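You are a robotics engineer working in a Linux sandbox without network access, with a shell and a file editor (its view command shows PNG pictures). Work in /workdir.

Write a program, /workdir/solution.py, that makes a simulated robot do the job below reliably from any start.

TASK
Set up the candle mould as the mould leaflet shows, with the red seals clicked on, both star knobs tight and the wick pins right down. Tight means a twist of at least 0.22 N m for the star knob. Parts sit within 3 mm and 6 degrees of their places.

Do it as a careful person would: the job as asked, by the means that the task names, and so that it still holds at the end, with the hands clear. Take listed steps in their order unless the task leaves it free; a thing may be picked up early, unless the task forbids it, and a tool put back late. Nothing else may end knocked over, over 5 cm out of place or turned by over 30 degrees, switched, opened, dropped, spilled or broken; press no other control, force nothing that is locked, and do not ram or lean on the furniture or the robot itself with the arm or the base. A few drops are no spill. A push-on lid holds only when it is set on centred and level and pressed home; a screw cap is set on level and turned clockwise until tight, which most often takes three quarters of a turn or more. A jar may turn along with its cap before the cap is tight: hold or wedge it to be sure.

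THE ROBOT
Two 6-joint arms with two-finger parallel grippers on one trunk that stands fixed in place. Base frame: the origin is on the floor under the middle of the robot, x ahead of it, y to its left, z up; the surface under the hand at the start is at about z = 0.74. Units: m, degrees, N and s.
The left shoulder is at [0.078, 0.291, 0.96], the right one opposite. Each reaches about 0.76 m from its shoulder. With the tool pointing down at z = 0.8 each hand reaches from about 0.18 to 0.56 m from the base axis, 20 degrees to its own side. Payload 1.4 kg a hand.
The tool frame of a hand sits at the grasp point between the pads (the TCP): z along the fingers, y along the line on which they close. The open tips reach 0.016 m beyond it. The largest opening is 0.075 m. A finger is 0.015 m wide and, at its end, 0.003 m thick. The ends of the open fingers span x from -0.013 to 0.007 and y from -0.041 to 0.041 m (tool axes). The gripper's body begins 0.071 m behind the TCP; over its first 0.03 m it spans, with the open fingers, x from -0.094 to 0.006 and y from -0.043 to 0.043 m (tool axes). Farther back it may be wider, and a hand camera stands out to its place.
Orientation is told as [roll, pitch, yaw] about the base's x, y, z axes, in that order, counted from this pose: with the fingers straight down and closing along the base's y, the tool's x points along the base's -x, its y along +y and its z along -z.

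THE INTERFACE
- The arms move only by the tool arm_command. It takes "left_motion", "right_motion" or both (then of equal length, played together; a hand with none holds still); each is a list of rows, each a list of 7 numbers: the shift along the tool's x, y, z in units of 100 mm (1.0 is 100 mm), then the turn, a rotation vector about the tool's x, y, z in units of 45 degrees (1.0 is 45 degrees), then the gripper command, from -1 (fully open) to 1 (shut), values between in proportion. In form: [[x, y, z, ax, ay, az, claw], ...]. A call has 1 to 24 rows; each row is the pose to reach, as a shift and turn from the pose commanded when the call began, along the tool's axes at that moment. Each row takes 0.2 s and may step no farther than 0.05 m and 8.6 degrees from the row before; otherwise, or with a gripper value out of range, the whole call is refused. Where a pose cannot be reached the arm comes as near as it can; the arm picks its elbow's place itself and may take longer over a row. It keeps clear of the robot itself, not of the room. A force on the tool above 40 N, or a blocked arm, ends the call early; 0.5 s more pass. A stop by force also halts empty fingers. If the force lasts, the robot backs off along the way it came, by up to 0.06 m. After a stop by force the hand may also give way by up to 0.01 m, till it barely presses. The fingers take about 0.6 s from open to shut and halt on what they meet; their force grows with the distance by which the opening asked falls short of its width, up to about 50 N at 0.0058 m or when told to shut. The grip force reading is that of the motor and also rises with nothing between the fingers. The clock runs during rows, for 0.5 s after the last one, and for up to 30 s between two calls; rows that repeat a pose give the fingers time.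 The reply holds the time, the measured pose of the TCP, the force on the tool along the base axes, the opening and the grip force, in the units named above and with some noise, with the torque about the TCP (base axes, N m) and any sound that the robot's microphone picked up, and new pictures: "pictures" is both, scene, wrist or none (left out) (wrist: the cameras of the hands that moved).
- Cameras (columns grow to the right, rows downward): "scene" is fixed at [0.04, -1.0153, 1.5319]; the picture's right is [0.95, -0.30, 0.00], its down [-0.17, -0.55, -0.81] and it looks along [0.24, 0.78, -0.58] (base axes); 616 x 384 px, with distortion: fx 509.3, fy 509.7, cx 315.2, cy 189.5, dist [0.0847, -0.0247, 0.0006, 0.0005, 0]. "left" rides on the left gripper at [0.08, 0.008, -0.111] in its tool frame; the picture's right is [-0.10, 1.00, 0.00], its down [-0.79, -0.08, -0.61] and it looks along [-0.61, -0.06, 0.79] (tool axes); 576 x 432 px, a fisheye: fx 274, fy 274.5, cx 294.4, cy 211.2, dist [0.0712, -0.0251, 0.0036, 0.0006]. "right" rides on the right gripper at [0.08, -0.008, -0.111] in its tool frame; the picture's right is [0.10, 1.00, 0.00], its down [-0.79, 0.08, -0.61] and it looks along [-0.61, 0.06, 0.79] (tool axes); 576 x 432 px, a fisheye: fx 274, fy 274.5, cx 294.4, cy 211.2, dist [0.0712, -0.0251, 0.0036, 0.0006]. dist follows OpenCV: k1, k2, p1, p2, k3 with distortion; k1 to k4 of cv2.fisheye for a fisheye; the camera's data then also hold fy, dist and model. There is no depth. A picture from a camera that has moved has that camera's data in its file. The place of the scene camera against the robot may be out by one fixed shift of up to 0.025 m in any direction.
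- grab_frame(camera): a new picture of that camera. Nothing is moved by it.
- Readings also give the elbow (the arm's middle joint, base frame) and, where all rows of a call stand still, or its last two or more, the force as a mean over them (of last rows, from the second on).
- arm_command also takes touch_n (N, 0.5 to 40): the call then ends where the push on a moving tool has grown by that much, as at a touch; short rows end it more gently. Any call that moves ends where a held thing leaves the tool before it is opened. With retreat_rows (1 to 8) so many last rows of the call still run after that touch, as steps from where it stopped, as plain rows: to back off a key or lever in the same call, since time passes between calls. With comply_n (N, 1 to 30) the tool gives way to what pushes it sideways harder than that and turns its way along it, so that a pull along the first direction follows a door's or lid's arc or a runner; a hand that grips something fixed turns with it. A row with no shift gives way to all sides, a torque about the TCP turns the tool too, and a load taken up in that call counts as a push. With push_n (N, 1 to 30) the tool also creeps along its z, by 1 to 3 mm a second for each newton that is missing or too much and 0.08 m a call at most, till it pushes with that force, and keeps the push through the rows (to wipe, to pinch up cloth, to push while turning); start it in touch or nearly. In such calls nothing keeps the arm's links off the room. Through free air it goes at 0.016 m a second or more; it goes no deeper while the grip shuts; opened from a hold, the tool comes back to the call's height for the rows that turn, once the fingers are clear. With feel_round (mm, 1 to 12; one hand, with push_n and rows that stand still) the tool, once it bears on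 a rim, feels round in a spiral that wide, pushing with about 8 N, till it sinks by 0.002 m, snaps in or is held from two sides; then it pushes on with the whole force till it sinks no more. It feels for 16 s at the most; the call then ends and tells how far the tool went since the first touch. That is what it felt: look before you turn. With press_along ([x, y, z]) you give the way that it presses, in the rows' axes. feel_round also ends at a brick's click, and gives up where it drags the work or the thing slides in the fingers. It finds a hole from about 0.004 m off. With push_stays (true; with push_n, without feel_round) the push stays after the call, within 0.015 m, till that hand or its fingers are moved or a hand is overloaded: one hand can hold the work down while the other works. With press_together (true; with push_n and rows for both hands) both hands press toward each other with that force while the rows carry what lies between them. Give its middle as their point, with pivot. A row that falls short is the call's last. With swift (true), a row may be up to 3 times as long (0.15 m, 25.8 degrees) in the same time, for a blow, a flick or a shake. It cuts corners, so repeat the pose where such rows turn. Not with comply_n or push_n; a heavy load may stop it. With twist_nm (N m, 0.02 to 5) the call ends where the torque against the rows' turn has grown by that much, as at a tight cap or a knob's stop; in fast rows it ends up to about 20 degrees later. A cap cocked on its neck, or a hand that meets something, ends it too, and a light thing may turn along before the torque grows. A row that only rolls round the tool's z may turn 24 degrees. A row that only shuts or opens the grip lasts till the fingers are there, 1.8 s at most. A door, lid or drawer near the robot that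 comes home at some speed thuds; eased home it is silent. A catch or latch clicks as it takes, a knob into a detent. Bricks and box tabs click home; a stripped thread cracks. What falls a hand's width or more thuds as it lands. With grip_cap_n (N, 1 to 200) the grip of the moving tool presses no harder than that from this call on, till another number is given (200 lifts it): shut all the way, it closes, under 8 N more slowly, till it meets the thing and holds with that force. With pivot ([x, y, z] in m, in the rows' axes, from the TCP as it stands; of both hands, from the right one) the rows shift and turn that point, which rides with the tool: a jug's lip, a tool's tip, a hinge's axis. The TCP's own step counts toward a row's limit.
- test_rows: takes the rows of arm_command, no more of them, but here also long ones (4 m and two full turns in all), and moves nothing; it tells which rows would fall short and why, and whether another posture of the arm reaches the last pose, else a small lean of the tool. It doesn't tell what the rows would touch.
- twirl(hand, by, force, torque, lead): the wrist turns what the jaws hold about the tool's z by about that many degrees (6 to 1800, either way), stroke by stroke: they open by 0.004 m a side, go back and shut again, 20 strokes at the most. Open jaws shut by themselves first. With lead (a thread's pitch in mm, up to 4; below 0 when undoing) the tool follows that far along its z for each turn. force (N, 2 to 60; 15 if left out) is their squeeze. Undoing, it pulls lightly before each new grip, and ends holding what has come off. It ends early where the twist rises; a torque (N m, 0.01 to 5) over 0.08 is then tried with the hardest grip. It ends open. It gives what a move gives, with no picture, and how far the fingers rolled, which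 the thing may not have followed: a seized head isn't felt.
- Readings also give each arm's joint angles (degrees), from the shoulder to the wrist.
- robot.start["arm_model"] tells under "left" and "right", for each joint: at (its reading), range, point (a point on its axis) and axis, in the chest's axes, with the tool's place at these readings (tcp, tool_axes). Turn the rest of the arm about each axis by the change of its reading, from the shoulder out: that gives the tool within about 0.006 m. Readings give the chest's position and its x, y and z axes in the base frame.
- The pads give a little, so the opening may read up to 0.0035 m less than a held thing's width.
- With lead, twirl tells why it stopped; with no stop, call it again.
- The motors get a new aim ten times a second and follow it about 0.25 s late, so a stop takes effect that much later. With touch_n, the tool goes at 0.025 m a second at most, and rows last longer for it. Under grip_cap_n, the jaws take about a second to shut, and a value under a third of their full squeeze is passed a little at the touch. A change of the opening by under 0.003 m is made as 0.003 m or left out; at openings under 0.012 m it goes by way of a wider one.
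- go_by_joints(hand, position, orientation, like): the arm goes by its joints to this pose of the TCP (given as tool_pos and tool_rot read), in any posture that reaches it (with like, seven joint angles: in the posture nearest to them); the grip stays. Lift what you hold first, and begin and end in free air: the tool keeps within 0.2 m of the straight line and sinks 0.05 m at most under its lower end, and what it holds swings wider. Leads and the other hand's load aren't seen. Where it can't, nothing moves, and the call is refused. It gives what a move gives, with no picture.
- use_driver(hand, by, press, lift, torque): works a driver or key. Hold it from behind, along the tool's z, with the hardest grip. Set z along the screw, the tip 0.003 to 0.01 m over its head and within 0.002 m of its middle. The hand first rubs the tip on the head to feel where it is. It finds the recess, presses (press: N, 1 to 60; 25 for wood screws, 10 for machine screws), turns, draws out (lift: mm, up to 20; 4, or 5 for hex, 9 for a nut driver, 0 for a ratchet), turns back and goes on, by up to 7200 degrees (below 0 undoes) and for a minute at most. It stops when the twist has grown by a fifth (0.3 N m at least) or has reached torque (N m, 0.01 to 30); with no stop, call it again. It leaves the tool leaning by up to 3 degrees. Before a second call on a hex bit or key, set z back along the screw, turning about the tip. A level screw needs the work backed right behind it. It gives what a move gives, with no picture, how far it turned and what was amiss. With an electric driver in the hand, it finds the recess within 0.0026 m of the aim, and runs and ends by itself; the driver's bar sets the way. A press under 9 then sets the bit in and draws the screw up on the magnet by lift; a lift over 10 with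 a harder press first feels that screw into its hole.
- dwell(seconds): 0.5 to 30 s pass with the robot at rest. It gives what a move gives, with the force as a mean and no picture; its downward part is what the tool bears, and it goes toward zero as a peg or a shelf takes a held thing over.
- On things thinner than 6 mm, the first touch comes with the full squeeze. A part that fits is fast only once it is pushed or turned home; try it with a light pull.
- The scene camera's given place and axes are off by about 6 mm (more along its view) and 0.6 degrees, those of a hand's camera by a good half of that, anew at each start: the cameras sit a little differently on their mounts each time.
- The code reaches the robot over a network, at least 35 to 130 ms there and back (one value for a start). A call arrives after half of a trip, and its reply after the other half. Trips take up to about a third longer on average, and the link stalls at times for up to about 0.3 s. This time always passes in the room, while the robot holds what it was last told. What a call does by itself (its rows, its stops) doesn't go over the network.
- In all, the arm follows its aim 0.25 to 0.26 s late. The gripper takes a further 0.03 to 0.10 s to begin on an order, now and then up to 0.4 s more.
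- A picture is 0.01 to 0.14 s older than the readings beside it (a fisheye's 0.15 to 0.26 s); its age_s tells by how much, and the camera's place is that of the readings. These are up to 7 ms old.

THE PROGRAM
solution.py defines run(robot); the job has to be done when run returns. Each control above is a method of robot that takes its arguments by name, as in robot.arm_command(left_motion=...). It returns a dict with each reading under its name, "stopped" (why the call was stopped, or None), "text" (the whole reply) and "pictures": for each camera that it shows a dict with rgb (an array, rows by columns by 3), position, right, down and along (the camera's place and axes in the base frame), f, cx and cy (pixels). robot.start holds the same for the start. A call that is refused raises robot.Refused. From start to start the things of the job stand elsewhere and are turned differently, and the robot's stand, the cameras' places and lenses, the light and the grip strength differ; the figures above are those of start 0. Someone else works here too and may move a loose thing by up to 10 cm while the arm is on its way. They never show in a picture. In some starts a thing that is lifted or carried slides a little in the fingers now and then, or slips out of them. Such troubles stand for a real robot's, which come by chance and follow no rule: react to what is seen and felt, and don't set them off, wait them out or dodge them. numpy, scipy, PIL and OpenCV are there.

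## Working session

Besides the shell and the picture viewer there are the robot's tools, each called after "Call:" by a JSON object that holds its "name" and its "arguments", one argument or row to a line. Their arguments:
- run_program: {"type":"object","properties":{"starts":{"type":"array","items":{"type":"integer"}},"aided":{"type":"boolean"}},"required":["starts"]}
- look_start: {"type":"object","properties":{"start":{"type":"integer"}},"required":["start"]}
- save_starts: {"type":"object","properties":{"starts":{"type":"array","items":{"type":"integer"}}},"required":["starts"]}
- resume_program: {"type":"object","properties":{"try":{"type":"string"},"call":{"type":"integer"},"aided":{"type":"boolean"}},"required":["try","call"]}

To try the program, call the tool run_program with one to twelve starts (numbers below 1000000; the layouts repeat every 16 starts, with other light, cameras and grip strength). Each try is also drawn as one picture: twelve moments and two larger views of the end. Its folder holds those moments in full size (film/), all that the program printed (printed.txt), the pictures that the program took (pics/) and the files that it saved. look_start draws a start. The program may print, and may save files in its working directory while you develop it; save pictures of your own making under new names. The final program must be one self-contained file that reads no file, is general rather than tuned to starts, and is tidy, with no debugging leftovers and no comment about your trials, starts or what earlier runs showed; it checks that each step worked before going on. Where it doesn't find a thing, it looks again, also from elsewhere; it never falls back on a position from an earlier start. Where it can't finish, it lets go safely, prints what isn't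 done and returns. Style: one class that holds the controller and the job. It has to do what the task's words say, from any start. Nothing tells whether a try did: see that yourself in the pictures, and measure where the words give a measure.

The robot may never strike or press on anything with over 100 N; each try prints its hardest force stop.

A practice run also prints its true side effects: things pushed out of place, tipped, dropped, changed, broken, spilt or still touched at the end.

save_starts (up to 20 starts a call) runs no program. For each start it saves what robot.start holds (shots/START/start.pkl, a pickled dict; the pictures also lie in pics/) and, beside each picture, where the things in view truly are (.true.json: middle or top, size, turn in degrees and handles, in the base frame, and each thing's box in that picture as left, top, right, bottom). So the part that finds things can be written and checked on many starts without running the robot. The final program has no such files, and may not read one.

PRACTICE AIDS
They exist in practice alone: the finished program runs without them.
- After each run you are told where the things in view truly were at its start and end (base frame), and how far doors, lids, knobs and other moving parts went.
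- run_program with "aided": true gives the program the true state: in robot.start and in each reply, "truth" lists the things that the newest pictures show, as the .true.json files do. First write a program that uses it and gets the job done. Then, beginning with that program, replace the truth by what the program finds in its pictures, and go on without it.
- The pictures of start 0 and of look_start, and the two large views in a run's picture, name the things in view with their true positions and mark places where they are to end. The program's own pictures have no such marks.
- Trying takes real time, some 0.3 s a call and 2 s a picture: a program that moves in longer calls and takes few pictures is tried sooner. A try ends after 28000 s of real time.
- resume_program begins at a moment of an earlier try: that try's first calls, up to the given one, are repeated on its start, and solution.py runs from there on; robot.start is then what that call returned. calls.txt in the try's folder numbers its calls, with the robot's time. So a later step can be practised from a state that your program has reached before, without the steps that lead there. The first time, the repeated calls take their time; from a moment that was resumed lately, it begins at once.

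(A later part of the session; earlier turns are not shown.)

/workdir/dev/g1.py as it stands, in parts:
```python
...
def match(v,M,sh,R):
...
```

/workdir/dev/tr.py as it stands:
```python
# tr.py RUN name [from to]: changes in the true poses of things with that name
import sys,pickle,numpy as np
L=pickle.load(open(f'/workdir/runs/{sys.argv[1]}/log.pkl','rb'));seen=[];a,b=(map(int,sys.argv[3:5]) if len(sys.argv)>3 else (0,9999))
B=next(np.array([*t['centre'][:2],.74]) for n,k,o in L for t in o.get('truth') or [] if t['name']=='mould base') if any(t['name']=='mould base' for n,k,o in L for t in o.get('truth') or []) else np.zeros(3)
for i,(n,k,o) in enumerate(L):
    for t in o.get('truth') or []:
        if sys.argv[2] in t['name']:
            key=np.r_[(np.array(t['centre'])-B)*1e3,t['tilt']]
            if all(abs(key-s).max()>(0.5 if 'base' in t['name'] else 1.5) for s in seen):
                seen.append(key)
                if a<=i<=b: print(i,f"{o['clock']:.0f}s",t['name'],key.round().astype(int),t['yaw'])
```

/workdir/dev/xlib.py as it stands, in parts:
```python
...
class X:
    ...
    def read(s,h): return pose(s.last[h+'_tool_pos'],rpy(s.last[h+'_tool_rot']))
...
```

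Call:
{"name": "run_program", "arguments": {
  "starts": [21,23,24,25,26,27,28,29,30,33,34,36],
  "aided": true
}}

```text
start 21: the program ran to its end; ended at 1029 s after 493 calls; force stops 0; side effects: none; picture: runs/024_start21/film.png
truly, at the start (base frame, m): mould tube middle [0.554, 0.018, 0.78], turned 177.0 degrees; wick pin middle [0.563, -0.378, 0.811], turned -91.0 degrees; mould tube middle [0.551, -0.169, 0.78], turned -17.0 degrees; wick pin middle [0.56, -0.425, 0.811], turned -91.0 degrees; pouring plate middle [0.3, -0.059, 0.747], turned 60.0 degrees; wick bar middle [0.325, -0.332, 0.746], turned -94.0 degrees; mould seal middle [0.305, 0.095, 0.75], turned -57.0 degrees; star knob middle [0.543, -0.311, 0.75], turned -68.0 degrees; mould seal middle [0.451, -0.001, 0.75], turned -95.0 degrees; star knob middle [0.417, -0.431, 0.75], turned 174.0 degrees; scrap tray middle [0.42, -0.61, 0.752], turned -90.0 degrees; brass link middle [0.513, 0.407, 0.76], turned -90.0 degrees; brass link middle [0.513, 0.363, 0.76], turned -90.0 degrees; wing nut middle [0.46, -0.726, 0.885], turned -90.0 degrees; brass link middle [0.585, 0.407, 0.76], turned -90.0 degrees; brass link middle [0.585, 0.363, 0.76], turned -90.0 degrees
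truly, at the end (base frame, m): mould tube middle [0.435, -0.145, 0.794], turned 144.0 degrees; wick pin middle [0.436, -0.145, 0.825], turned -60.0 degrees; mould tube middle [0.435, -0.205, 0.794], turned 103.0 degrees; wick pin middle [0.436, -0.205, 0.825], turned -61.0 degrees; pouring plate middle [0.435, -0.175, 0.842], turned 90.0 degrees; wick bar middle [0.435, -0.176, 0.866], turned 90.0 degrees; star knob middle [0.435, -0.082, 0.85], turned -14.0 degrees; star knob middle [0.435, -0.268, 0.85], turned -167.0 degrees; scrap tray middle [0.42, -0.61, 0.752], turned -90.0 degrees; wing nut middle [0.46, -0.726, 0.885], turned -90.0 degrees; pin block middle [0.562, -0.401, 0.762], turned -92.0 degrees
Trying again: the seal does not sit right.
The candle mould is set up.

start 23: the program ran to its end; ended at 1450 s after 712 calls; force stops 0; side effects: none; picture: runs/024_start23/film.png
truly, at the start (base frame, m): mould tube middle [0.616, -0.061, 0.78], turned 150.0 degrees; wick pin middle [0.616, -0.236, 0.811], turned -117.0 degrees; mould tube middle [0.395, -0.118, 0.78], turned 119.0 degrees; wick pin middle [0.594, -0.277, 0.811], turned -117.0 degrees; pouring plate middle [0.311, -0.037, 0.747], turned -92.0 degrees; wick bar middle [0.399, -0.302, 0.746], turned 119.0 degrees; mould seal middle [0.567, 0.156, 0.75], turned -179.0 degrees; star knob middle [0.529, -0.24, 0.75], turned -94.0 degrees; mould seal middle [0.482, 0.096, 0.75], turned -143.0 degrees; star knob middle [0.525, -0.335, 0.75], turned -67.0 degrees; wing nut middle [0.51, -0.626, 0.885], turned -90.0 degrees; scrap tray middle [0.47, -0.51, 0.752], turned -90.0 degrees; mould base middle [0.485, -0.075, 0.806], turned -90.0 degrees; reed cap middle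 [0.51, -0.755, 0.863], turned -90.0 degrees; rusty reed middle [0.51, -0.755, 0.815], turned -90.0 degrees
truly, at the end (base frame, m): mould tube middle [0.485, -0.044, 0.794], turned 165.0 degrees; wick pin middle [0.61, -0.187, 0.745], turned 72.0 degrees; mould tube middle [0.486, -0.105, 0.794], turned -144.0 degrees; wick pin middle [0.486, -0.104, 0.825], turned -88.0 degrees; pouring plate middle [0.485, -0.074, 0.842], turned 90.0 degrees; wick bar middle [0.485, -0.074, 0.866], turned 90.0 degrees; star knob middle [0.485, 0.018, 0.85], turned -163.0 degrees; star knob middle [0.485, -0.168, 0.85], turned -43.0 degrees; wing nut middle [0.51, -0.626, 0.885], turned -90.0 degrees; scrap tray middle [0.47, -0.51, 0.752], turned -90.0 degrees; brass link middle [0.563, 0.463, 0.76], turned -90.0 degrees; brass link middle [0.563, 0.507, 0.76], turned -90.0 degrees; reed cap middle [0.51, -0.755, 0.863], turned -90.0 degrees
Trying again: the left arm was stopped: stopped in row 5 (left hand): the held thing left the tool; the commanded pose is now the measured one.
Trying again: the seal sits too far askew in the fingers.
Trying again: the seal sits too far askew in the fingers.
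Trying again: the seal sits too far askew in the fingers.
Trying again: the left arm was stopped: stopped in row 11 (left hand): the held thing left the tool; the commanded pose is now the measured one.
Trying again: the wick pin sits too far askew in the fingers.
Giving up: a wick pin is not to be found.
Not done: 1 x wick pin to fit.

start 24: the program ran to its end; ended at 1023 s after 483 calls; force stops 0; side effects: none; picture: runs/024_start24/film.png
truly, at the start (base frame, m): mould tube middle [0.479, 0.095, 0.78], turned 162.0 degrees; wick pin middle [0.51, -0.295, 0.811], turned -81.0 degrees; mould tube middle [0.482, -0.069, 0.78], turned 22.0 degrees; wick pin middle [0.515, -0.341, 0.811], turned -81.0 degrees; pouring plate middle [0.298, 0.194, 0.747], turned 95.0 degrees; wick bar middle [0.257, -0.216, 0.746], turned -108.0 degrees; mould seal middle [0.393, 0.054, 0.75], turned 99.0 degrees; star knob middle [0.472, -0.19, 0.75], turned -99.0 degrees; mould seal middle [0.287, -0.057, 0.75], turned -22.0 degrees; star knob middle [0.434, -0.325, 0.75], turned -92.0 degrees; scrap tray middle [0.37, -0.56, 0.752], turned -90.0 degrees; wing nut middle [0.41, -0.676, 0.885], turned -90.0 degrees; pin block middle [0.512, -0.318, 0.762], turned -81.0 degrees; mould base middle [0.385, -0.125, 0.806], turned -90.0 degrees; brass link middle [0.463, 0.413, 0.76], turned -90.0 degrees; reed cap middle [0.41, -0.805, 0.863], turned -90.0 degrees
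truly, at the end (base frame, m): mould tube middle [0.385, -0.095, 0.794], turned 121.0 degrees; wick pin middle [0.386, -0.156, 0.825], turned -43.0 degrees; mould tube middle [0.386, -0.155, 0.794], turned 89.0 degrees; wick pin middle [0.385, -0.095, 0.825], turned -46.0 degrees; pouring plate middle [0.386, -0.125, 0.842], turned 90.0 degrees; wick bar middle [0.385, -0.126, 0.866], turned -90.0 degrees; mould seal middle [0.385, -0.155, 0.764], turned -12.0 degrees; star knob middle [0.385, -0.218, 0.85], turned -163.0 degrees; mould seal middle [0.385, -0.095, 0.764], turned -114.0 degrees; star knob middle [0.385, -0.032, 0.85], turned -13.0 degrees; wing nut middle [0.41, -0.676, 0.885], turned -90.0 degrees; scrap tray middle [0.37, -0.56, 0.752], turned -90.0 degrees; brass link middle [0.463, 0.457, 0.76], turned -90.0 degrees; brass link middle [0.463, 0.413, 0.76], turned -90.0 degrees; pin block middle [0.512, -0.318, 0.762], turned -81.0 degrees; brass link middle [0.535, 0.457, 0.76], turned -90.0 degrees
Trying again: the tube is not where it was.
The candle mould is set up.

start 25: the program ran to its end; ended at 2398 s after 1136 calls; force stops 0; side effects: none; picture: runs/024_start25/film.png
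truly, at the start (base frame, m): mould tube middle [0.536, 0.156, 0.78], turned -94.0 degrees; wick pin middle [0.573, -0.237, 0.811], turned -102.0 degrees; mould tube middle [0.543, -0.092, 0.78], turned -104.0 degrees; wick pin middle [0.561, -0.282, 0.811], turned -102.0 degrees; pouring plate middle [0.294, -0.249, 0.747], turned 91.0 degrees; wick bar middle [0.303, 0.011, 0.746], turned 81.0 degrees; mould seal middle [0.439, 0.165, 0.75], turned -102.0 degrees; star knob middle [0.364, -0.234, 0.75], turned -92.0 degrees; mould seal middle [0.52, 0.026, 0.75], turned -93.0 degrees; star knob middle [0.467, -0.294, 0.75], turned -112.0 degrees; wing nut middle [0.46, -0.626, 0.885], turned -90.0 degrees; scrap tray middle [0.42, -0.51, 0.752], turned -90.0 degrees; brass link middle [0.513, 0.463, 0.76], turned -90.0 degrees; brass link middle [0.513, 0.507, 0.76], turned -90.0 degrees; reed cap middle [0.46, -0.755, 0.863], turned -90.0 degrees; rusty reed middle [0.46, -0.755, 0.815], turned -90.0 degrees
truly, at the end (base frame, m): mould tube middle [0.435, -0.045, 0.794], turned -157.0 degrees; wick pin middle [0.573, -0.237, 0.811], turned -102.0 degrees; mould tube middle [0.435, -0.105, 0.794], turned -79.0 degrees; wick pin middle [0.561, -0.282, 0.811], turned -102.0 degrees; pouring plate middle [0.435, -0.075, 0.842], turned 90.0 degrees; wick bar middle [0.303, 0.011, 0.746], turned 81.0 degrees; star knob middle [0.435, -0.168, 0.856], turned -44.0 degrees; star knob middle [0.364, -0.149, 0.752], turned -89.0 degrees; wing nut middle [0.46, -0.626, 0.885], turned -90.0 degrees; scrap tray middle [0.42, -0.51, 0.752], turned -90.0 degrees; brass link middle [0.513, 0.463, 0.76], turned -90.0 degrees; brass link middle [0.513, 0.507, 0.76],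 turned -90.0 degrees; reed cap middle [0.46, -0.755, 0.863], turned -90.0 degrees; rusty reed middle [0.46, -0.755, 0.815], turned -90.0 degrees
Trying again: the seal is not where it was.
Trying again: the seal does not sit right.
Trying again: the right arm was stopped: stopped in row 10 (right hand): the held thing left the tool; the commanded pose is now the measured one.
Trying again: the star knob is not where it was.
Trying again: the star knob is not where it was.
Trying again: the star knob is not where it was.
Trying again: the star knob is not where it was.
Trying again: the star knob is not where it was.
Trying again: the star knob is not where it was.
Trying again: the star knob is not where it was.
Trying again: the star knob is not where it was.
Not done: 1 x star knob to fit, 1 x wick bar to fit, 2 x wick pin to fit, 2 x star knob to tighten.

start 26: the program ran to its end; ended at 976 s after 588 calls; force stops 0; side effects: none; picture: runs/024_start26/film.png
truly, at the start (base frame, m): mould tube middle [0.603, -0.068, 0.78], turned 105.0 degrees; wick pin middle [0.597, -0.386, 0.811], turned -90.0 degrees; mould tube middle [0.624, -0.173, 0.78], turned -151.0 degrees; wick pin middle [0.595, -0.433, 0.811], turned -90.0 degrees; pouring plate middle [0.307, -0.086, 0.747], turned 89.0 degrees; wick bar middle [0.386, -0.151, 0.746], turned 88.0 degrees; mould seal middle [0.446, 0.053, 0.75], turned -107.0 degrees; star knob middle [0.416, -0.43, 0.75], turned -89.0 degrees; mould seal middle [0.485, -0.043, 0.75], turned -29.0 degrees; star knob middle [0.496, -0.429, 0.75], turned -96.0 degrees; mould base middle [0.485, -0.225, 0.806], turned -90.0 degrees; pin block middle [0.596, -0.41, 0.762], turned -90.0 degrees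; brass link middle [0.563, 0.313, 0.76], turned -90.0 degrees
truly, at the end (base frame, m): mould tube middle [0.489, -0.193, 0.794], turned 43.0 degrees; wick pin middle [0.597, -0.386, 0.811], turned -90.0 degrees; mould tube middle [0.487, -0.253, 0.794], turned -110.0 degrees; wick pin middle [0.595, -0.433, 0.811], turned -90.0 degrees; pouring plate middle [0.488, -0.224, 0.842], turned 87.0 degrees; wick bar middle [0.386, -0.151, 0.746], turned 88.0 degrees; mould seal middle [0.489, -0.193, 0.764], turned 55.0 degrees; star knob middle [0.491, -0.13, 0.85], turned -10.0 degrees; mould seal middle [0.487, -0.253, 0.764], turned -121.0 degrees; star knob middle [0.484, -0.316, 0.856], turned 28.0 degrees; scrap tray middle [0.47, -0.66, 0.752], turned -90.0 degrees; brass link middle [0.563, 0.357, 0.76], turned -90.0 degrees
Trying again: the star knob does not sit right.
Trying again: the star knob does not sit right.
Trying again: the star knob does not sit right.
Trying again: the star knob does not sit right.
Trying again: the star knob does not sit right.
Trying again: the star knob does not sit right.
Trying again: the star knob does not sit right.
Trying again: the star knob does not sit right.
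Trying again: the star knob does not sit right.
Trying again: the star knob does not sit right.
Trying again: the star knob does not sit right.
Trying again: the star knob does not sit right.
Trying again: the star knob does not sit right.
Trying again: the star knob does not sit right.
Trying again: the star knob does not sit right.
Trying again: the star knob does not sit right.
Not done: 1 x wick bar to fit, 2 x wick pin to fit, 2 x star knob to tighten.

start 27: the program ran to its end; ended at 954 s after 569 calls; force stops 0; side effects: none; picture: runs/024_start27/film.png
truly, at the start (base frame, m): mould tube middle [0.284, -0.15, 0.78], turned 67.0 degrees; wick pin middle [0.546, -0.313, 0.811], turned -101.0 degrees; mould tube middle [0.546, -0.094, 0.78], turned -80.0 degrees; wick pin middle [0.536, -0.359, 0.811], turned -101.0 degrees; pouring plate middle [0.287, 0.075, 0.747], turned 88.0 degrees; wick bar middle [0.256, -0.29, 0.746], turned 126.0 degrees; mould seal middle [0.498, 0.027, 0.75], turned 16.0 degrees; star knob middle [0.471, -0.324, 0.75], turned -60.0 degrees; mould seal middle [0.425, -0.038, 0.75], turned -84.0 degrees; star knob middle [0.331, -0.488, 0.75], turned -103.0 degrees; scrap tray middle [0.37, -0.66, 0.752], turned -90.0 degrees; brass link middle [0.463, 0.313, 0.76], turned -90.0 degrees; wing nut middle [0.41, -0.776, 0.885], turned -90.0 degrees; brass link middle [0.463, 0.357, 0.76], turned -90.0 degrees; brass link middle [0.535, 0.313, 0.76], turned -90.0 degrees; mould base middle [0.385, -0.225, 0.806], turned -90.0 degrees
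truly, at the end (base frame, m): mould tube middle [0.384, -0.255, 0.794], turned 33.0 degrees; wick pin middle [0.546, -0.313, 0.811], turned -101.0 degrees; mould tube middle [0.386, -0.195, 0.794], turned 102.0 degrees; wick pin middle [0.536, -0.359, 0.811], turned -101.0 degrees; pouring plate middle [0.386, -0.226, 0.842], turned 90.0 degrees; wick bar middle [0.256, -0.29, 0.746], turned 126.0 degrees; mould seal middle [0.385, -0.255, 0.764], turned 45.0 degrees; star knob middle [0.385, -0.318, 0.856], turned -136.0 degrees; mould seal middle [0.386, -0.195, 0.764], turned 138.0 degrees; star knob middle [0.386, -0.132, 0.85], turned -97.0 degrees; scrap tray middle [0.37, -0.66, 0.752], turned -90.0 degrees; brass link middle [0.463, 0.357, 0.76], turned -90.0 degrees; brass link middle [0.463, 0.313, 0.76], turned -90.0 degrees; wing nut middle [0.41, -0.776, 0.885], turned -90.0 degrees; mould base middle [0.385, -0.225, 0.806], turned -90.0 degrees; peg block middle [0.535, 0.452, 0.751], turned -90.0 degrees
Trying again: the seal is not where it was.
Trying again: the star knob does not sit right.
Trying again: the star knob does not sit right.
Trying again: the star knob does not sit right.
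Trying again: the star knob does not sit right.
Trying again: the star knob does not sit right.
Trying again: the star knob does not sit right.
Trying again: the star knob does not sit right.
Trying again: the star knob does not sit right.
Trying again: the star knob does not sit right.
Trying again: the star knob does not sit right.
Trying again: the star knob does not sit right.
Trying again: the star knob does not sit right.
Trying again: the star knob does not sit right.
Trying again: the star knob does not sit right.
Trying again: the star knob does not sit right.
Trying again: the star knob does not sit right.
Not done: 1 x wick bar to fit, 2 x wick pin to fit, 2 x star knob to tighten.

start 28: the program ran to its end; ended at 1292 s after 686 calls; force stops 1, the hardest at 43 N; side effects: none; picture: runs/024_start28/film.png
truly, at the start (base frame, m): mould tube middle [0.513, 0.103, 0.78], turned -175.0 degrees; wick pin middle [0.569, -0.258, 0.811], turned -101.0 degrees; mould tube middle [0.575, 0.002, 0.78], turned -127.0 degrees; wick pin middle [0.558, -0.304, 0.811], turned -101.0 degrees; pouring plate middle [0.279, -0.029, 0.747], turned -111.0 degrees; wick bar middle [0.332, -0.324, 0.746], turned 122.0 degrees; mould seal middle [0.385, 0.187, 0.75], turned 129.0 degrees; star knob middle [0.539, -0.123, 0.75], turned -22.0 degrees; mould seal middle [0.435, 0.081, 0.75], turned 32.0 degrees; star knob middle [0.507, -0.371, 0.75], turned -118.0 degrees; scrap tray middle [0.42, -0.51, 0.752], turned -90.0 degrees; wing nut middle [0.46, -0.626, 0.885], turned -90.0 degrees; mould base middle [0.435, -0.075, 0.806], turned -90.0 degrees; pin block middle [0.563, -0.281, 0.762], turned -101.0 degrees; reed cap middle [0.46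, -0.755, 0.863], turned -90.0 degrees; rusty reed middle [0.46, -0.755, 0.815], turned -90.0 degrees
truly, at the end (base frame, m): mould tube middle [0.434, -0.044, 0.794], turned 172.0 degrees; wick pin middle [0.435, -0.045, 0.825], turned -71.0 degrees; mould tube middle [0.435, -0.104, 0.794], turned -110.0 degrees; wick pin middle [0.435, -0.105, 0.825], turned -71.0 degrees; pouring plate middle [0.435, -0.076, 0.842], turned -90.0 degrees; wick bar middle [0.435, -0.075, 0.866], turned -90.0 degrees; star knob middle [0.433, 0.018, 0.85], turned 71.0 degrees; mould seal middle [0.434, -0.105, 0.764], turned -72.0 degrees; star knob middle [0.435, -0.168, 0.85], turned -102.0 degrees; wing nut middle [0.46, -0.626, 0.885], turned -90.0 degrees; scrap tray middle [0.42, -0.51, 0.752], turned -90.0 degrees; brass link middle [0.513, 0.463, 0.76], turned -90.0 degrees; brass link middle [0.513, 0.507, 0.76], turned -90.0 degrees; reed cap middle [0.46, -0.755, 0.863], turned -90.0 degrees; rusty reed middle [0.46, -0.755, 0.815], turned -90.0 degrees
Trying again: the right arm was stopped: stopped in row 4 (right hand): the held thing left the tool; the commanded pose is now the measured one.
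Trying again: the pouring plate is not where it was.
Trying again: the star knob does not sit right.
Trying again: the fingers missed the star knob.
Trying again: the star knob does not sit right.
Trying again: the star knob does not sit right.
Trying again: the fingers missed the star knob.
Trying again: the fingers missed the star knob.
Trying again: the star knob does not sit right.
Trying again: the star knob does not sit right.
Trying again: the fingers missed the star knob.
Trying again: the star knob does not sit right.
Trying again: the fingers missed the star knob.
Trying again: the right arm was stopped: stopped in row 8 (right hand): the force on the tool passed its limit at 43 N (the readings are from after the stop); the commanded pose is now the measured one.
Trying again: the star knob does not sit right.
Trying again: the star knob does not sit right.
Trying again: the fingers missed the star knob.
The candle mould is set up.

start 29: the program ran to its end; ended at 362 s after 183 calls; force stops 0; side effects: none; picture: runs/024_start29/film.png
truly, at the start (base frame, m): mould tube middle [0.299, -0.174, 0.78], turned 57.0 degrees; wick pin middle [0.524, -0.372, 0.811], turned -111.0 degrees; mould tube middle [0.351, 0.075, 0.78], turned 138.0 degrees; wick pin middle [0.506, -0.415, 0.811], turned -111.0 degrees; pouring plate middle [0.232, 0.021, 0.747], turned -93.0 degrees; wick bar middle [0.531, -0.188, 0.746], turned -84.0 degrees; mould seal middle [0.497, 0.083, 0.75], turned 79.0 degrees; star knob middle [0.394, -0.362, 0.75], turned -82.0 degrees; mould seal middle [0.329, -0.089, 0.75], turned -67.0 degrees; star knob middle [0.544, -0.498, 0.75], turned 27.0 degrees; mould base middle [0.435, -0.175, 0.806],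 turned -90.0 degrees; pin block middle [0.515, -0.394, 0.762], turned -111.0 degrees; mould leaflet middle [0.706, -0.248, 0.873], turned -83.0 degrees; brass link middle [0.513, 0.363, 0.76], turned -90.0 degrees
truly, at the end (base frame, m): mould tube middle [0.435, -0.206, 0.794], turned 52.0 degrees; wick pin middle [0.524, -0.372, 0.811], turned -111.0 degrees; mould tube middle [0.435, -0.146, 0.794], turned 110.0 degrees; wick pin middle [0.506, -0.415, 0.811], turned -111.0 degrees; pouring plate middle [0.232, 0.021, 0.747], turned -93.0 degrees; wick bar middle [0.531, -0.188, 0.746], turned -84.0 degrees; mould seal middle [0.435, -0.145, 0.764], turned 128.0 degrees; star knob middle [0.394, -0.362, 0.75], turned -82.0 degrees; mould seal middle [0.435, -0.205, 0.764], turned -113.0 degrees; star knob middle [0.544, -0.498, 0.75], turned 27.0 degrees; scrap tray middle [0.42, -0.61, 0.752], turned -90.0 degrees; wing nut middle [0.46, -0.726, 0.885], turned -90.0 degrees; pin block middle [0.515, -0.394, 0.762], turned -111.0 degrees; brass link middle [0.513, 0.407, 0.76], turned -90.0 degrees; brass link middle [0.513, 0.363, 0.76], turned -90.0 degrees
Trying again: the seal does not sit right.
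Giving up: no hand can bring the pouring plate to its place.
Not done: 1 x pouring plate to fit, 2 x star knob to fit, 1 x wick bar to fit, 2 x wick pin to fit, 2 x star knob to tighten.

start 30: the program ran to its end; ended at 1069 s after 520 calls; force stops 0; side effects: none; picture: runs/024_start30/film.png
truly, at the start (base frame, m): mould tube middle [0.557, 0.082, 0.78], turned -138.0 degrees; wick pin middle [0.506, -0.422, 0.811], turned -67.0 degrees; mould tube middle [0.288, -0.19, 0.78], turned 179.0 degrees; wick pin middle [0.523, -0.465, 0.811], turned -67.0 degrees; pouring plate middle [0.311, 0.015, 0.747], turned -80.0 degrees; wick bar middle [0.29, -0.355, 0.746], turned -128.0 degrees; mould seal middle [0.54, -0.007, 0.75], turned -154.0 degrees; star knob middle [0.552, -0.289, 0.75], turned -101.0 degrees; mould seal middle [0.44, -0.009, 0.75], turned -147.0 degrees; star knob middle [0.433, -0.34, 0.75], turned -95.0 degrees; scrap tray middle [0.42, -0.61, 0.752], turned -90.0 degrees; wing nut middle [0.46, -0.726, 0.885], turned -90.0 degrees; pin block middle [0.514, -0.443, 0.762], turned -67.0 degrees; brass link middle [0.513, 0.363, 0.76], turned -90.0 degrees; mould base middle [0.435, -0.175, 0.806], turned -90.0 degrees; brass link middle [0.513, 0.407, 0.76], turned -90.0 degrees
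truly, at the end (base frame, m): mould tube middle [0.434, -0.144, 0.794], turned 125.0 degrees; wick pin middle [0.435, -0.204, 0.825], turned -60.0 degrees; mould tube middle [0.435, -0.205, 0.794], turned -172.0 degrees; wick pin middle [0.435, -0.145, 0.825], turned -30.0 degrees; pouring plate middle [0.435, -0.174, 0.842], turned -90.0 degrees; wick bar middle [0.435, -0.174, 0.866], turned -90.0 degrees; mould seal middle [0.435, -0.145, 0.764], turned -155.0 degrees; star knob middle [0.435, -0.082, 0.85], turned -16.0 degrees; mould seal middle [0.435, -0.205, 0.764], turned 112.0 degrees; star knob middle [0.435, -0.268, 0.85], turned -69.0 degrees; scrap tray middle [0.42, -0.61, 0.752], turned -90.0 degrees; wing nut middle [0.46, -0.726, 0.885], turned -90.0 degrees; brass link middle [0.513, 0.407, 0.76], turned -90.0 degrees; pin block middle [0.515, -0.443, 0.762], turned -66.0 degrees; brass link middle [0.513, 0.363, 0.76], turned -90.0 degrees
Trying again: the seal does not sit right.
Trying again: the tube is not where it was.
Trying again: the right arm was stopped: stopped in row 5 (right hand): the held thing left the tool; the commanded pose is now the measured one.
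The candle mould is set up.

start 33: the program ran to its end; ended at 1058 s after 519 calls; force stops 0; side effects: none; picture: runs/024_start33/film.png
truly, at the start (base frame, m): mould tube middle [0.508, 0.141, 0.78], turned -80.0 degrees; wick pin middle [0.536, -0.234, 0.811], turned -98.0 degrees; mould tube middle [0.597, 0.113, 0.78], turned 69.0 degrees; wick pin middle [0.527, -0.28, 0.811], turned -98.0 degrees; pouring plate middle [0.318, -0.189, 0.747], turned -102.0 degrees; wick bar middle [0.603, -0.272, 0.746], turned -85.0 degrees; mould seal middle [0.319, 0.172, 0.75], turned 55.0 degrees; star knob middle [0.42, -0.274, 0.75], turned -122.0 degrees; mould seal middle [0.517, 0.065, 0.75], turned 89.0 degrees; star knob middle [0.357, -0.351, 0.75], turned -121.0 degrees; wing nut middle [0.46, -0.626, 0.885], turned -90.0 degrees; scrap tray middle [0.42, -0.51, 0.752], turned -90.0 degrees; mould base middle [0.435, -0.075, 0.806], turned -90.0 degrees; reed cap middle [0.46, -0.755, 0.863], turned -90.0 degrees; pin block middle [0.531, -0.257, 0.762], turned -98.0 degrees; rusty reed middle [0.46, -0.755, 0.815], turned -90.0 degrees
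truly, at the end (base frame, m): mould tube middle [0.438, -0.045, 0.794], turned -149.0 degrees; wick pin middle [0.437, -0.105, 0.825], turned -61.0 degrees; mould tube middle [0.437, -0.105, 0.794], turned 32.0 degrees; wick pin middle [0.438, -0.045, 0.825], turned -75.0 degrees; pouring plate middle [0.438, -0.076, 0.842], turned -91.0 degrees; wick bar middle [0.438, -0.075, 0.866], turned 89.0 degrees; star knob middle [0.435, -0.168, 0.85], turned 16.0 degrees; mould seal middle [0.438, -0.045, 0.764], turned 88.0 degrees; star knob middle [0.439, 0.018, 0.85], turned 166.0 degrees; wing nut middle [0.46, -0.626, 0.885], turned -90.0 degrees; scrap tray middle [0.42, -0.51, 0.752], turned -90.0 degrees; brass link middle [0.513, 0.463, 0.76], turned -90.0 degrees; brass link middle [0.513, 0.507, 0.76], turned -90.0 degrees; reed cap middle [0.46, -0.755, 0.863], turned -90.0 degrees; rusty reed middle [0.46, -0.755, 0.815], turned -90.0 degrees
The candle mould is set up.

start 34: the program ran to its end; ended at 587 s after 270 calls; force stops 0; side effects: none; picture: runs/024_start34/film.png
truly, at the start (base frame, m): mould tube middle [0.506, 0.086, 0.78], turned -56.0 degrees; wick pin middle [0.478, -0.271, 0.811], turned -108.0 degrees; mould tube middle [0.549, -0.036, 0.78], turned 71.0 degrees; wick pin middle [0.462, -0.315, 0.811], turned -108.0 degrees; pouring plate middle [0.231, 0.041, 0.747], turned -79.0 degrees; wick bar middle [0.209, -0.28, 0.746], turned 92.0 degrees; mould seal middle [0.476, 0.196, 0.75], turned -110.0 degrees; star knob middle [0.494, -0.108, 0.75], turned 10.0 degrees; mould seal middle [0.365, 0.117, 0.75], turned -167.0 degrees; star knob middle [0.364, -0.36, 0.75], turned 14.0 degrees; wing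 nut middle [0.41, -0.626, 0.885], turned -90.0 degrees; scrap tray middle [0.37, -0.51, 0.752], turned -90.0 degrees; pin block middle [0.47, -0.293, 0.762], turned -108.0 degrees; mould base middle [0.385, -0.075, 0.806], turned -90.0 degrees; reed cap middle [0.41, -0.755, 0.863], turned -90.0 degrees; rusty reed middle [0.41, -0.755, 0.815], turned -90.0 degrees
truly, at the end (base frame, m): mould tube middle [0.569, 0.004, 0.765], turned 70.0 degrees; wick pin middle [0.478, -0.271, 0.811], turned -108.0 degrees; mould tube middle [0.546, -0.041, 0.78], turned 73.0 degrees; wick pin middle [0.462, -0.315, 0.811], turned -108.0 degrees; pouring plate middle [0.231, 0.041, 0.747], turned -79.0 degrees; wick bar middle [0.209, -0.28, 0.746], turned 92.0 degrees; mould seal middle [0.385, -0.045, 0.764], turned 114.0 degrees; star knob middle [0.494, -0.108, 0.75], turned 10.0 degrees; mould seal middle [0.385, -0.105, 0.764], turned 88.0 degrees; star knob middle [0.364, -0.36, 0.75], turned 14.0 degrees; wing nut middle [0.41, -0.626, 0.885], turned -90.0 degrees; scrap tray middle [0.37, -0.51, 0.752], turned -90.0 degrees; brass link middle [0.463, 0.463, 0.76], turned -90.0 degrees; brass link middle [0.463, 0.507, 0.76], turned -90.0 degrees; reed cap middle [0.41, -0.755, 0.863], turned -90.0 degrees; pin block middle [0.47, -0.293, 0.762], turned -108.0 degrees
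Trying again: the left arm was stopped: stopped in row 7 (left hand): the held thing left the tool; the commanded pose is now the measured one.
Giving up: a tube is not to be found.
Not done: 2 x tube to fit, 1 x pouring plate to fit, 2 x star knob to fit, 1 x wick bar to fit, 2 x wick pin to fit, 2 x star knob to tighten.

start 36: the program ran to its end; ended at 1199 s after 582 calls; force stops 0; side effects: none; picture: runs/024_start36/film.png
truly, at the start (base frame, m): mould tube middle [0.561, -0.182, 0.78], turned -97.0 degrees; wick pin middle [0.559, -0.444, 0.811], turned -87.0 degrees; mould tube middle [0.306, -0.283, 0.78], turned -37.0 degrees; wick pin middle [0.56, -0.491, 0.811], turned -87.0 degrees; pouring plate middle [0.302, -0.091, 0.747], turned -90.0 degrees; wick bar middle [0.319, -0.452, 0.746], turned 84.0 degrees; mould seal middle [0.418, 0.042, 0.75], turned 39.0 degrees; star knob middle [0.548, -0.348, 0.75], turned -112.0 degrees; mould seal middle [0.532, -0.07, 0.75], turned 79.0 degrees; star knob middle [0.373, -0.453, 0.75], turned -95.0 degrees; mould base middle [0.435, -0.225, 0.806], turned -90.0 degrees; scrap tray middle [0.42, -0.66, 0.752], turned -90.0 degrees; wing nut middle [0.46, -0.776, 0.885], turned -90.0 degrees; pin block middle [0.56, -0.467, 0.762], turned -87.0 degrees; brass link middle [0.513, 0.313, 0.76], turned -90.0 degrees
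truly, at the end (base frame, m): mould tube middle [0.435, -0.255, 0.794], turned 54.0 degrees; wick pin middle [0.429, -0.451, 0.745], turned 78.0 degrees; mould tube middle [0.434, -0.194, 0.794], turned -95.0 degrees; wick pin middle [0.561, -0.492, 0.811], turned -89.0 degrees; pouring plate middle [0.434, -0.225, 0.842], turned -90.0 degrees; wick bar middle [0.435, -0.225, 0.866], turned -90.0 degrees; star knob middle [0.435, -0.318, 0.85], turned 153.0 degrees; star knob middle [0.435, -0.132, 0.85], turned -17.0 degrees; scrap tray middle [0.42, -0.66, 0.752], turned -90.0 degrees; brass link middle [0.513, 0.357, 0.76], turned -90.0 degrees; wing nut middle [0.46, -0.776, 0.885], turned -90.0 degrees; mould base middle [0.435, -0.225, 0.806], turned -90.0 degrees; brass link middle [0.513, 0.313, 0.76], turned -90.0 degrees; pin block middle [0.562, -0.469, 0.762], turned -89.0 degrees
Trying again: the wick pin sits too far askew in the fingers.
Trying again: the wick pin sits too far askew in the fingers.
Giving up: a wick pin is not to be found.
Not done: 2 x wick pin to fit.
```

```bash
cd /workdir && for s in 26 27 28; do echo == $s; awk '/^>> check (left|right) star knob/{n++; if(n>=3&&n<=4)f=1} f&&/fit |^>>|^#/{print substr($0,1,125)} /^!!|^>> (fit_knob|plan)/{f=0}' runs/024_start$s/log.txt | head -24; python3 dev/tr.py 024_start$s "mould base" | tail -4; done
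```

```text
== 26
>> check right star knob
#305 633s r arm_c1P  [-0.1 87.8 150.8] [85 0 0]  F [-1 -0 -1] [0.01 -0.02 -0.04] w52.0 0N  
   fit pouring plate v[305] s0.91/159 b-0.3 [0.8 -1.3 94.0][-0.0 -0.0 -0.4] d [0.8 -1.3 -0.5] [-0.0 -0.0 -0.4]
   fit pouring plate v[305] s0.91/159 b-0.2 [0.8 -1.3 94.0][0.0 -0.0 -0.5] d [0.8 -1.3 -0.5] [0.0 -0.0 -0.5]
   fit star knob v[305] s0.23/98 b0.2 [-0.3 92.9 100.6][-0.4 -1.8 -19.5] d [-0.3 -0.1 0.8] [-0.7 -1.7 0.5]
   fit star knob v[305] s0.35/101 b-0.2 [0.1 92.9 101.1][-2.2 -1.8 5.4] d [0.1 -0.1 1.3] [-2.2 -1.8 5.4]
   fit star knob v[305] s0.93/99 b0.3 [-0.7 93.5 101.5][0.3 -0.2 16.1] d [-0.7 0.5 1.7] [0.3 -0.2 -3.9]
#306 634s r arm_c1  [-1.4 88.6 171.0] [86 0 0]  F [-3 -2 -1] [0.03 0.02 -0.03] w52.0 0N  
#307 635s r arm_c1P  [-1.3 88.7 171.2] [86 0 0]  F [-2 -1 -1] [0.00 -0.03 0.02] w52.0 0N  
   fit pouring plate v[307] s0.92/160 b-0.3 [0.6 -1.5 93.5][-0.0 0.0 -0.4] d [0.6 -1.5 -1.0] [-0.0 0.0 -0.4]
   fit pouring plate v[307] s0.92/160 b-0.3 [0.5 -1.5 93.4][-0.0 0.0 -0.5] d [0.5 -1.5 -1.1] [-0.0 0.0 -0.5]
   fit star knob v[307] s0.21/99 b0.1 [-0.2 93.0 100.2][0.7 -1.0 -19.6] d [-0.2 -0.0 0.4] [0.6 -1.1 0.4]
   fit star knob v[307] s0.42/100 b-0.0 [-0.1 93.0 102.0][-0.6 -1.7 6.1] d [-0.1 0.0 2.2] [-0.6 -1.7 6.1]
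   fit star knob v[307] s0.96/98 b0.3 [-0.8 93.4 101.7][0.0 0.1 16.1] d [-0.8 0.4 1.9] [0.0 0.1 -3.9]
#308 636s r arm_c1  [-0.3 88.3 193.1] [87 -0 -0]  F [-2 -1 -1] [0.00 -0.02 -0.03] w52.0 0N  
>> check right star knob
#322 654s r arm_c1P  [1.9 90.0 150.9] [101 0 0]  F [0 -1 -0] [0.02 -0.01 0.02] w51.9 0N  
   fit pouring plate v[322] s0.98/162 b-0.3 [0.5 -0.5 93.9][-0.1 -0.0 -0.3] d [0.5 -0.5 -0.6] [-0.1 -0.0 -0.3]
   fit pouring plate v[322] s0.98/162 b-0.3 [0.5 -0.5 93.8][-0.0 -0.0 -0.4] d [0.5 -0.5 -0.7] [-0.0 -0.0 -0.4]
   fit star knob v[322] s0.32/99 b0.2 [-0.1 92.7 101.6][-0.8 -0.6 -20.5] d [-0.1 -0.3 1.8] [-0.9 -0.4 -0.5]
   fit star knob v[322] s0.47/101 b0.1 [0.3 92.9 102.5][0.0 -2.1 5.7] d [0.3 -0.1 2.7] [0.0 -2.1 5.7]
   fit star knob v[322] s0.97/101 b0.3 [-0.5 93.4 102.0][0.2 -0.1 14.5] d [-0.5 0.4 2.2] [0.2 -0.1 -5.5]
#323 655s r arm_c1  [1.9 90.8 169.5] [103 0 1]  F [4 1 0] [-0.02 0.00 0.03] w51.9 0N  
#324 656s r arm_c1P  [1.2 90.8 169.0] [103 0 1]  F [3 2 -0] [-0.02 -0.02 -0.03] w51.9 0N  
370 710s mould base [ 1  1 67  0] -91.0
389 733s mould base [ 2  1 66  0] -91.0
444 800s mould base [ 2  1 67  0] -91.0
578 962s mould base [ 3  2 66  0] -92.0
== 27
>> check right star knob
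#294 624s r arm_c1P  [-1.4 87.5 153.1] [85 1 -0]  F [-1 -1 -0] [-0.01 0.02 -0.01] w52.0 0N  
   fit pouring plate v[294] s0.91/163 b-0.1 [0.6 -1.7 94.5][-0.0 -0.0 -0.2] d [0.6 -1.7 0.0] [-0.0 -0.0 -0.2]
   fit pouring plate v[294] s0.91/163 b-0.2 [0.6 -1.7 94.5][-0.0 -0.0 -0.2] d [0.6 -1.7 0.0] [-0.0 -0.0 -0.2]
   fit star knob v[294] s0.96/99 b0.2 [-0.2 93.2 101.5][-0.2 -0.8 -15.3] d [-0.2 0.2 1.7] [-0.3 -0.7 4.7]
   fit star knob v[294] s0.62/102 b0.1 [-0.8 93.2 101.6][-0.3 1.3 -8.6] d [-0.8 0.2 1.8] [-0.3 1.3 -8.6]
   fit star knob v[294] s0.24/102 b0.1 [0.1 93.2 101.9][0.1 -1.1 20.9] d [0.1 0.2 2.1] [0.2 -1.1 0.9]
#295 625s r arm_c1  [-3.0 86.8 170.9] [86 1 -0]  F [-1 -0 -1] [0.02 -0.04 0.00] w52.0 0N  
#296 626s r arm_c1P  [-2.5 87.1 171.3] [86 1 -0]  F [-0 -0 -1] [0.02 -0.01 0.00] w52.0 0N  
#297 627s r arm_c1P  [-2.5 87.1 171.4] [86 1 -0]  F [-0 -0 -1] [0.01 -0.03 -0.03] w52.0 0N  
   fit pouring plate v[297] s0.92/178 b-0.2 [0.5 -1.5 94.6][0.0 -0.0 -0.1] d [0.5 -1.5 0.1] [0.0 -0.0 -0.1]
   fit pouring plate v[297] s0.92/178 b-0.2 [0.5 -1.5 94.7][0.0 -0.0 -0.1] d [0.5 -1.5 0.2] [0.0 -0.0 -0.1]
   fit star knob v[297] s0.95/98 b0.3 [-0.2 93.2 101.8][-0.0 -0.7 -15.7] d [-0.2 0.2 2.0] [-0.1 -0.7 4.3]
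   fit star knob v[297] s0.52/103 b0.1 [-0.4 93.1 101.6][-0.6 0.4 -7.5] d [-0.4 0.1 1.8] [-0.6 0.4 -7.5]
   fit star knob v[297] s0.20/100 b0.0 [0.3 93.0 102.0][0.2 0.6 19.5] d [0.3 0.0 2.2] [0.1 0.7 -0.5]
#298 628s r arm_c1  [-2.3 85.8 189.9] [87 1 -0]  F [-1 -1 -1] [0.00 0.02 -0.02] w52.0 0N  
>> check right star knob
#317 651s r arm_c1P  [-2.3 92.0 152.7] [82 -0 0]  F [-0 -1 -1] [0.03 -0.02 0.06] w52.0 0N  
   fit pouring plate v[317] s0.91/160 b-0.2 [0.6 -1.2 94.5][0.0 -0.0 -0.1] d [0.6 -1.2 -0.0] [0.0 -0.0 -0.1]
   fit pouring plate v[317] s0.91/160 b-0.2 [0.6 -1.2 94.4][0.1 -0.0 -0.1] d [0.6 -1.2 -0.1] [0.1 -0.0 -0.1]
   fit star knob v[317] s0.96/99 b0.2 [-0.3 93.3 101.4][-0.1 -0.6 -19.0] d [-0.3 0.3 1.6] [-0.2 -0.6 1.0]
   fit star knob v[317] s0.30/104 b0.0 [-0.1 93.0 101.7][-0.6 -0.8 -2.1] d [-0.1 -0.0 1.9] [-0.6 -0.8 -2.1]
   fit star knob v[317] s0.27/101 b0.0 [0.0 93.1 102.1][0.0 -1.1 21.2] d [0.0 0.1 2.3] [0.2 -1.1 1.2]
#318 652s r arm_c1  [-2.7 93.2 170.4] [83 0 0]  F [-0 1 -1] [-0.01 -0.03 -0.02] w52.0 0N  
0 0s mould base [ 0  0 66  0] -90.0
286 616s mould base [ 0  0 67  0] -90.0
== 28
>> check right star knob
#343 725s r arm_c1P  [1.1 86.7 158.6] [100 -5 -0]  F [-3 -3 -1] [0.01 0.01 0.00] w51.9 0N  
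   fit pouring plate v[343] s0.98/162 b-0.5 [1.1 -0.5 93.1][-0.1 0.0 0.1] d [1.1 -0.5 -1.4] [-0.1 0.0 0.1]
   fit pouring plate v[343] s0.98/162 b-0.5 [1.1 -0.5 92.9][-0.1 0.0 0.1] d [1.1 -0.5 -1.6] [-0.1 0.0 0.1]
   fit star knob v[343] s0.86/101 b0.2 [-0.7 93.1 102.5][-0.5 1.5 -28.4] d [-0.7 0.1 2.7] [-0.2 1.6 -8.4]
   fit star knob v[343] s0.28/104 b0.1 [-0.1 93.0 100.9][0.8 -0.6 0.9] d [-0.1 0.0 1.1] [0.8 -0.6 0.9]
   fit star knob v[343] s0.95/105 b0.3 [-0.1 93.5 102.2][0.4 -0.3 26.5] d [-0.1 0.5 2.4] [0.4 -0.2 6.5]
#344 726s r arm_c1  [14.5 98.3 180.7] [101 -7 -4]  F [-4 -2 -4] [0.25 -0.23 -0.03] w51.9 0N  
#345 727s r arm_c1P  [15.2 99.0 182.0] [101 -7 -5]  F [-3 -3 -2] [0.16 -0.21 0.01] w51.9 0N  
#346 728s r arm_c1P  [15.3 99.0 181.7] [101 -7 -5]  F [-3 -3 -2] [0.17 -0.22 0.02] w51.9 0N  
   fit pouring plate v[346] s0.98/158 b-0.5 [0.1 -1.2 93.7][-0.0 0.0 0.2] d [0.1 -1.2 -0.8] [-0.0 0.0 0.2]
   fit pouring plate v[346] s0.98/158 b-0.5 [0.1 -1.2 93.6][-0.1 0.0 0.2] d [0.1 -1.2 -0.9] [-0.1 0.0 0.2]
   fit star knob v[346] s0.88/99 b0.1 [-0.2 93.1 102.6][-0.9 1.1 -28.3] d [-0.2 0.1 2.8] [-0.7 1.2 -8.3]
   fit star knob v[346] s0.30/102 b-0.0 [-0.0 92.9 101.2][0.4 -0.8 0.2] d [-0.0 -0.1 1.4] [0.4 -0.8 0.2]
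   fit star knob v[346] s0.96/102 b0.2 [0.0 93.5 102.4][0.3 0.2 26.7] d [0.0 0.5 2.6] [0.3 0.2 6.7]
#347 729s r arm_c1  [22.8 105.2 188.3] [102 -9 -7]  F [2 2 -1] [0.29 -0.26 0.02] w51.9 0N  right hand out of reach, approache
>> check right star knob
#367 756s r arm_c1P  [0.7 88.3 151.8] [121 -5 -0]  F [-1 -1 0] [0.00 -0.02 -0.03] w52.1 0N  
   fit pouring plate v[367] s0.88/212 b-0.1 [0.4 -0.9 93.9][-0.1 -0.2 0.3] d [0.4 -0.9 -0.6] [-0.1 -0.2 0.3]
   fit pouring plate v[367] s0.87/212 b-0.1 [0.4 -0.9 93.8][-0.2 -0.3 0.3] d [0.4 -0.9 -0.7] [-0.2 -0.3 0.3]
   fit star knob v[367] s0.27/102 b-0.1 [-0.1 93.0 101.5][-1.6 1.1 -22.1] d [-0.1 -0.0 1.7] [-1.4 1.4 -2.1]
   fit star knob v[367] s0.32/99 b-0.2 [0.3 93.2 102.1][-0.5 0.7 1.4] d [0.3 0.2 2.3] [-0.5 0.7 1.4]
   fit star knob v[367] s0.92/102 b0.2 [0.2 93.5 101.6][-0.3 1.1 23.0] d [0.2 0.5 1.8] [-0.5 1.0 3.0]
#368 757s r arm_c1  [0.6 87.7 170.9] [121 -5 -0]  F [4 3 -0] [-0.02 0.03 -0.02] w52.1 0N  
0 0s mould base [ 0  0 66  0] -90.0
313 654s mould base [ 0  0 67  0] -90.0
362 751s mould base [-1  0 67  0] -90.0
381 772s mould base [-1  0 66  0] -90.0
```

```bash
cd /workdir && cat > dev/chk.py <<'E'
import sys,re,glob,pickle,numpy as np
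from collections import defaultdict
out=defaultdict(list)
for f in sorted(sum((glob.glob(f'/workdir/runs/{p}*/log.txt') for p in sys.argv[1:]),[])):
    lines=open(f).read().split('\n');seen=set()
    for i,l in enumerate(lines):
        m=re.match(r'>> check \w+ (.*)',l)
        if not m: continue
        name=m.group(1);best=None;j=i+1;n=None
        while j<len(lines) and not lines[j].startswith(('>>','!!')):
            g=re.match(r'\s+fit '+name+r' v\[(\d+)\] s([\d.]+)/(\d+) \S+ \[(.*?)\]\[(.*?)\] d \[(.*?)\]',lines[j])
            if g and (n is None or g.group(1)==n):
                n=g.group(1)
                if best is None or float(g.group(2))>best[0]: best=(float(g.group(2)),g.group(6).split(),g.group(4).split())
            j+=1
        if best:
            bad=j<len(lines) and lines[j].startswith('!!')
            key=(name,round(float(best[2][1])/20),round(float(best[2][2])/4))
            if key in seen and name=='star knob': continue
            seen.add(key);out[name+('' if name!='star knob' else ' hi' if float(best[2][2])-float(best[1][2])>103 else ' lo')].append(f"{f.split('/')[-2].split('start')[1]}#{n}:{best[0]:.1f}/{best[1][2]}{'!' if bad else ''}")
for k,v in out.items(): print(k,' '.join(v))
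E
python3 dev/chk.py 024_
```

```text
seal 21#72:0.9/6.5! 21#109:1.0/0.1 21#132:0.9/0.3 23#116:0.9/0.2 23#189:0.8/1.5 24#64:0.9/0.1 24#96:1.0/0.8 25#85:1.0/-0.0 25#119:0.6/6.2! 25#163:0.9/0.5 26#69:1.0/0.3 26#98:0.9/0.4 27#81:1.0/0.5 27#102:1.0/0.1 28#72:0.9/-0.5 28#126:1.0/0.6 29#68:1.0/0.3 29#93:0.0/-0.4! 29#134:1.0/0.8 30#70:1.0/-0.0 30#95:0.1/1.4! 30#126:0.9/0.1 33#72:0.9/0.1 33#106:0.9/0.2 34#67:1.0/-0.1 34#96:1.0/0.1 36#78:1.0/0.4 36#111:1.0/0.5
tube 21#160:0.8/-0.0 21#184:0.8/-0.2 23#217:0.8/-1.2 23#247:0.8/0.5 24#118:0.7/1.1 24#161:0.9/-0.4 25#186:0.8/0.4 25#217:0.8/0.4 26#128:0.8/0.0 26#151:0.8/-0.5 27#131:0.8/0.0 27#161:0.9/-1.1 28#158:0.8/-0.2 28#190:0.8/0.4 29#156:0.8/0.7 29#181:0.9/-1.5 30#147:0.8/0.4 30#192:0.8/-0.9 33#139:0.8/-0.6 33#169:0.9/0.2 36#139:0.8/0.4 36#167:0.8/-0.1
pouring plate 21#207:0.9/0.4 23#274:0.9/-0.4 24#184:0.9/-0.4 25#239:0.9/-0.5 26#175:0.9/-0.3 27#181:0.9/0.2 28#225:0.9/-0.1 30#216:0.9/-0.6 33#201:1.0/0.2 36#190:0.9/-0.5
star knob hi 21#228:0.8/-0.9 21#250:1.0/0.0 23#299:0.7/-0.2 23#327:0.8/0.1 24#208:0.5/-0.9 24#230:0.7/-1.2 25#405:0.7/-0.4 26#206:0.6/0.5 26#235:0.9/0.1 27#204:0.7/0.3 27#224:0.6/-0.3 28#248:0.6/-0.5 28#271:0.8/0.6 30#241:0.7/0.6 30#263:0.7/-0.2 33#243:0.8/-0.1 33#271:0.9/-0.2 36#213:0.6/0.3 36#235:0.9/1.2
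star knob lo 21#321:0.9/0.6 21#395:0.7/-1.2 23#402:0.7/-0.5 23#477:0.8/-0.2 24#304:0.9/1.4 24#379:0.6/-1.0 26#305:0.9/1.7! 26#322:1.0/2.2! 27#294:1.0/1.7! 28#343:0.9/2.4! 28#367:0.9/1.8! 28#605:0.8/1.1 30#336:1.0/0.2 30#407:0.5/-0.8 33#345:0.6/-0.2 33#417:0.8/1.6 36#307:0.9/1.3 36#377:0.5/0.1
wick bar 21#417:0.9/-0.7 23#506:0.9/0.3 24#401:0.9/1.1 28#627:0.9/1.0 30#449:0.8/-0.5 33#462:0.9/-0.2 36#401:0.8/0.6
wick pin 21#439:0.9/0.6 21#492:0.9/1.1 23#548:0.9/0.2 24#429:1.0/0.9 24#482:1.0/0.6 28#660:1.0/0.3 28#684:1.0/1.0 30#485:1.0/-0.2 30#519:1.0/-0.2 33#487:0.9/0.3 33#517:0.9/0.9
```

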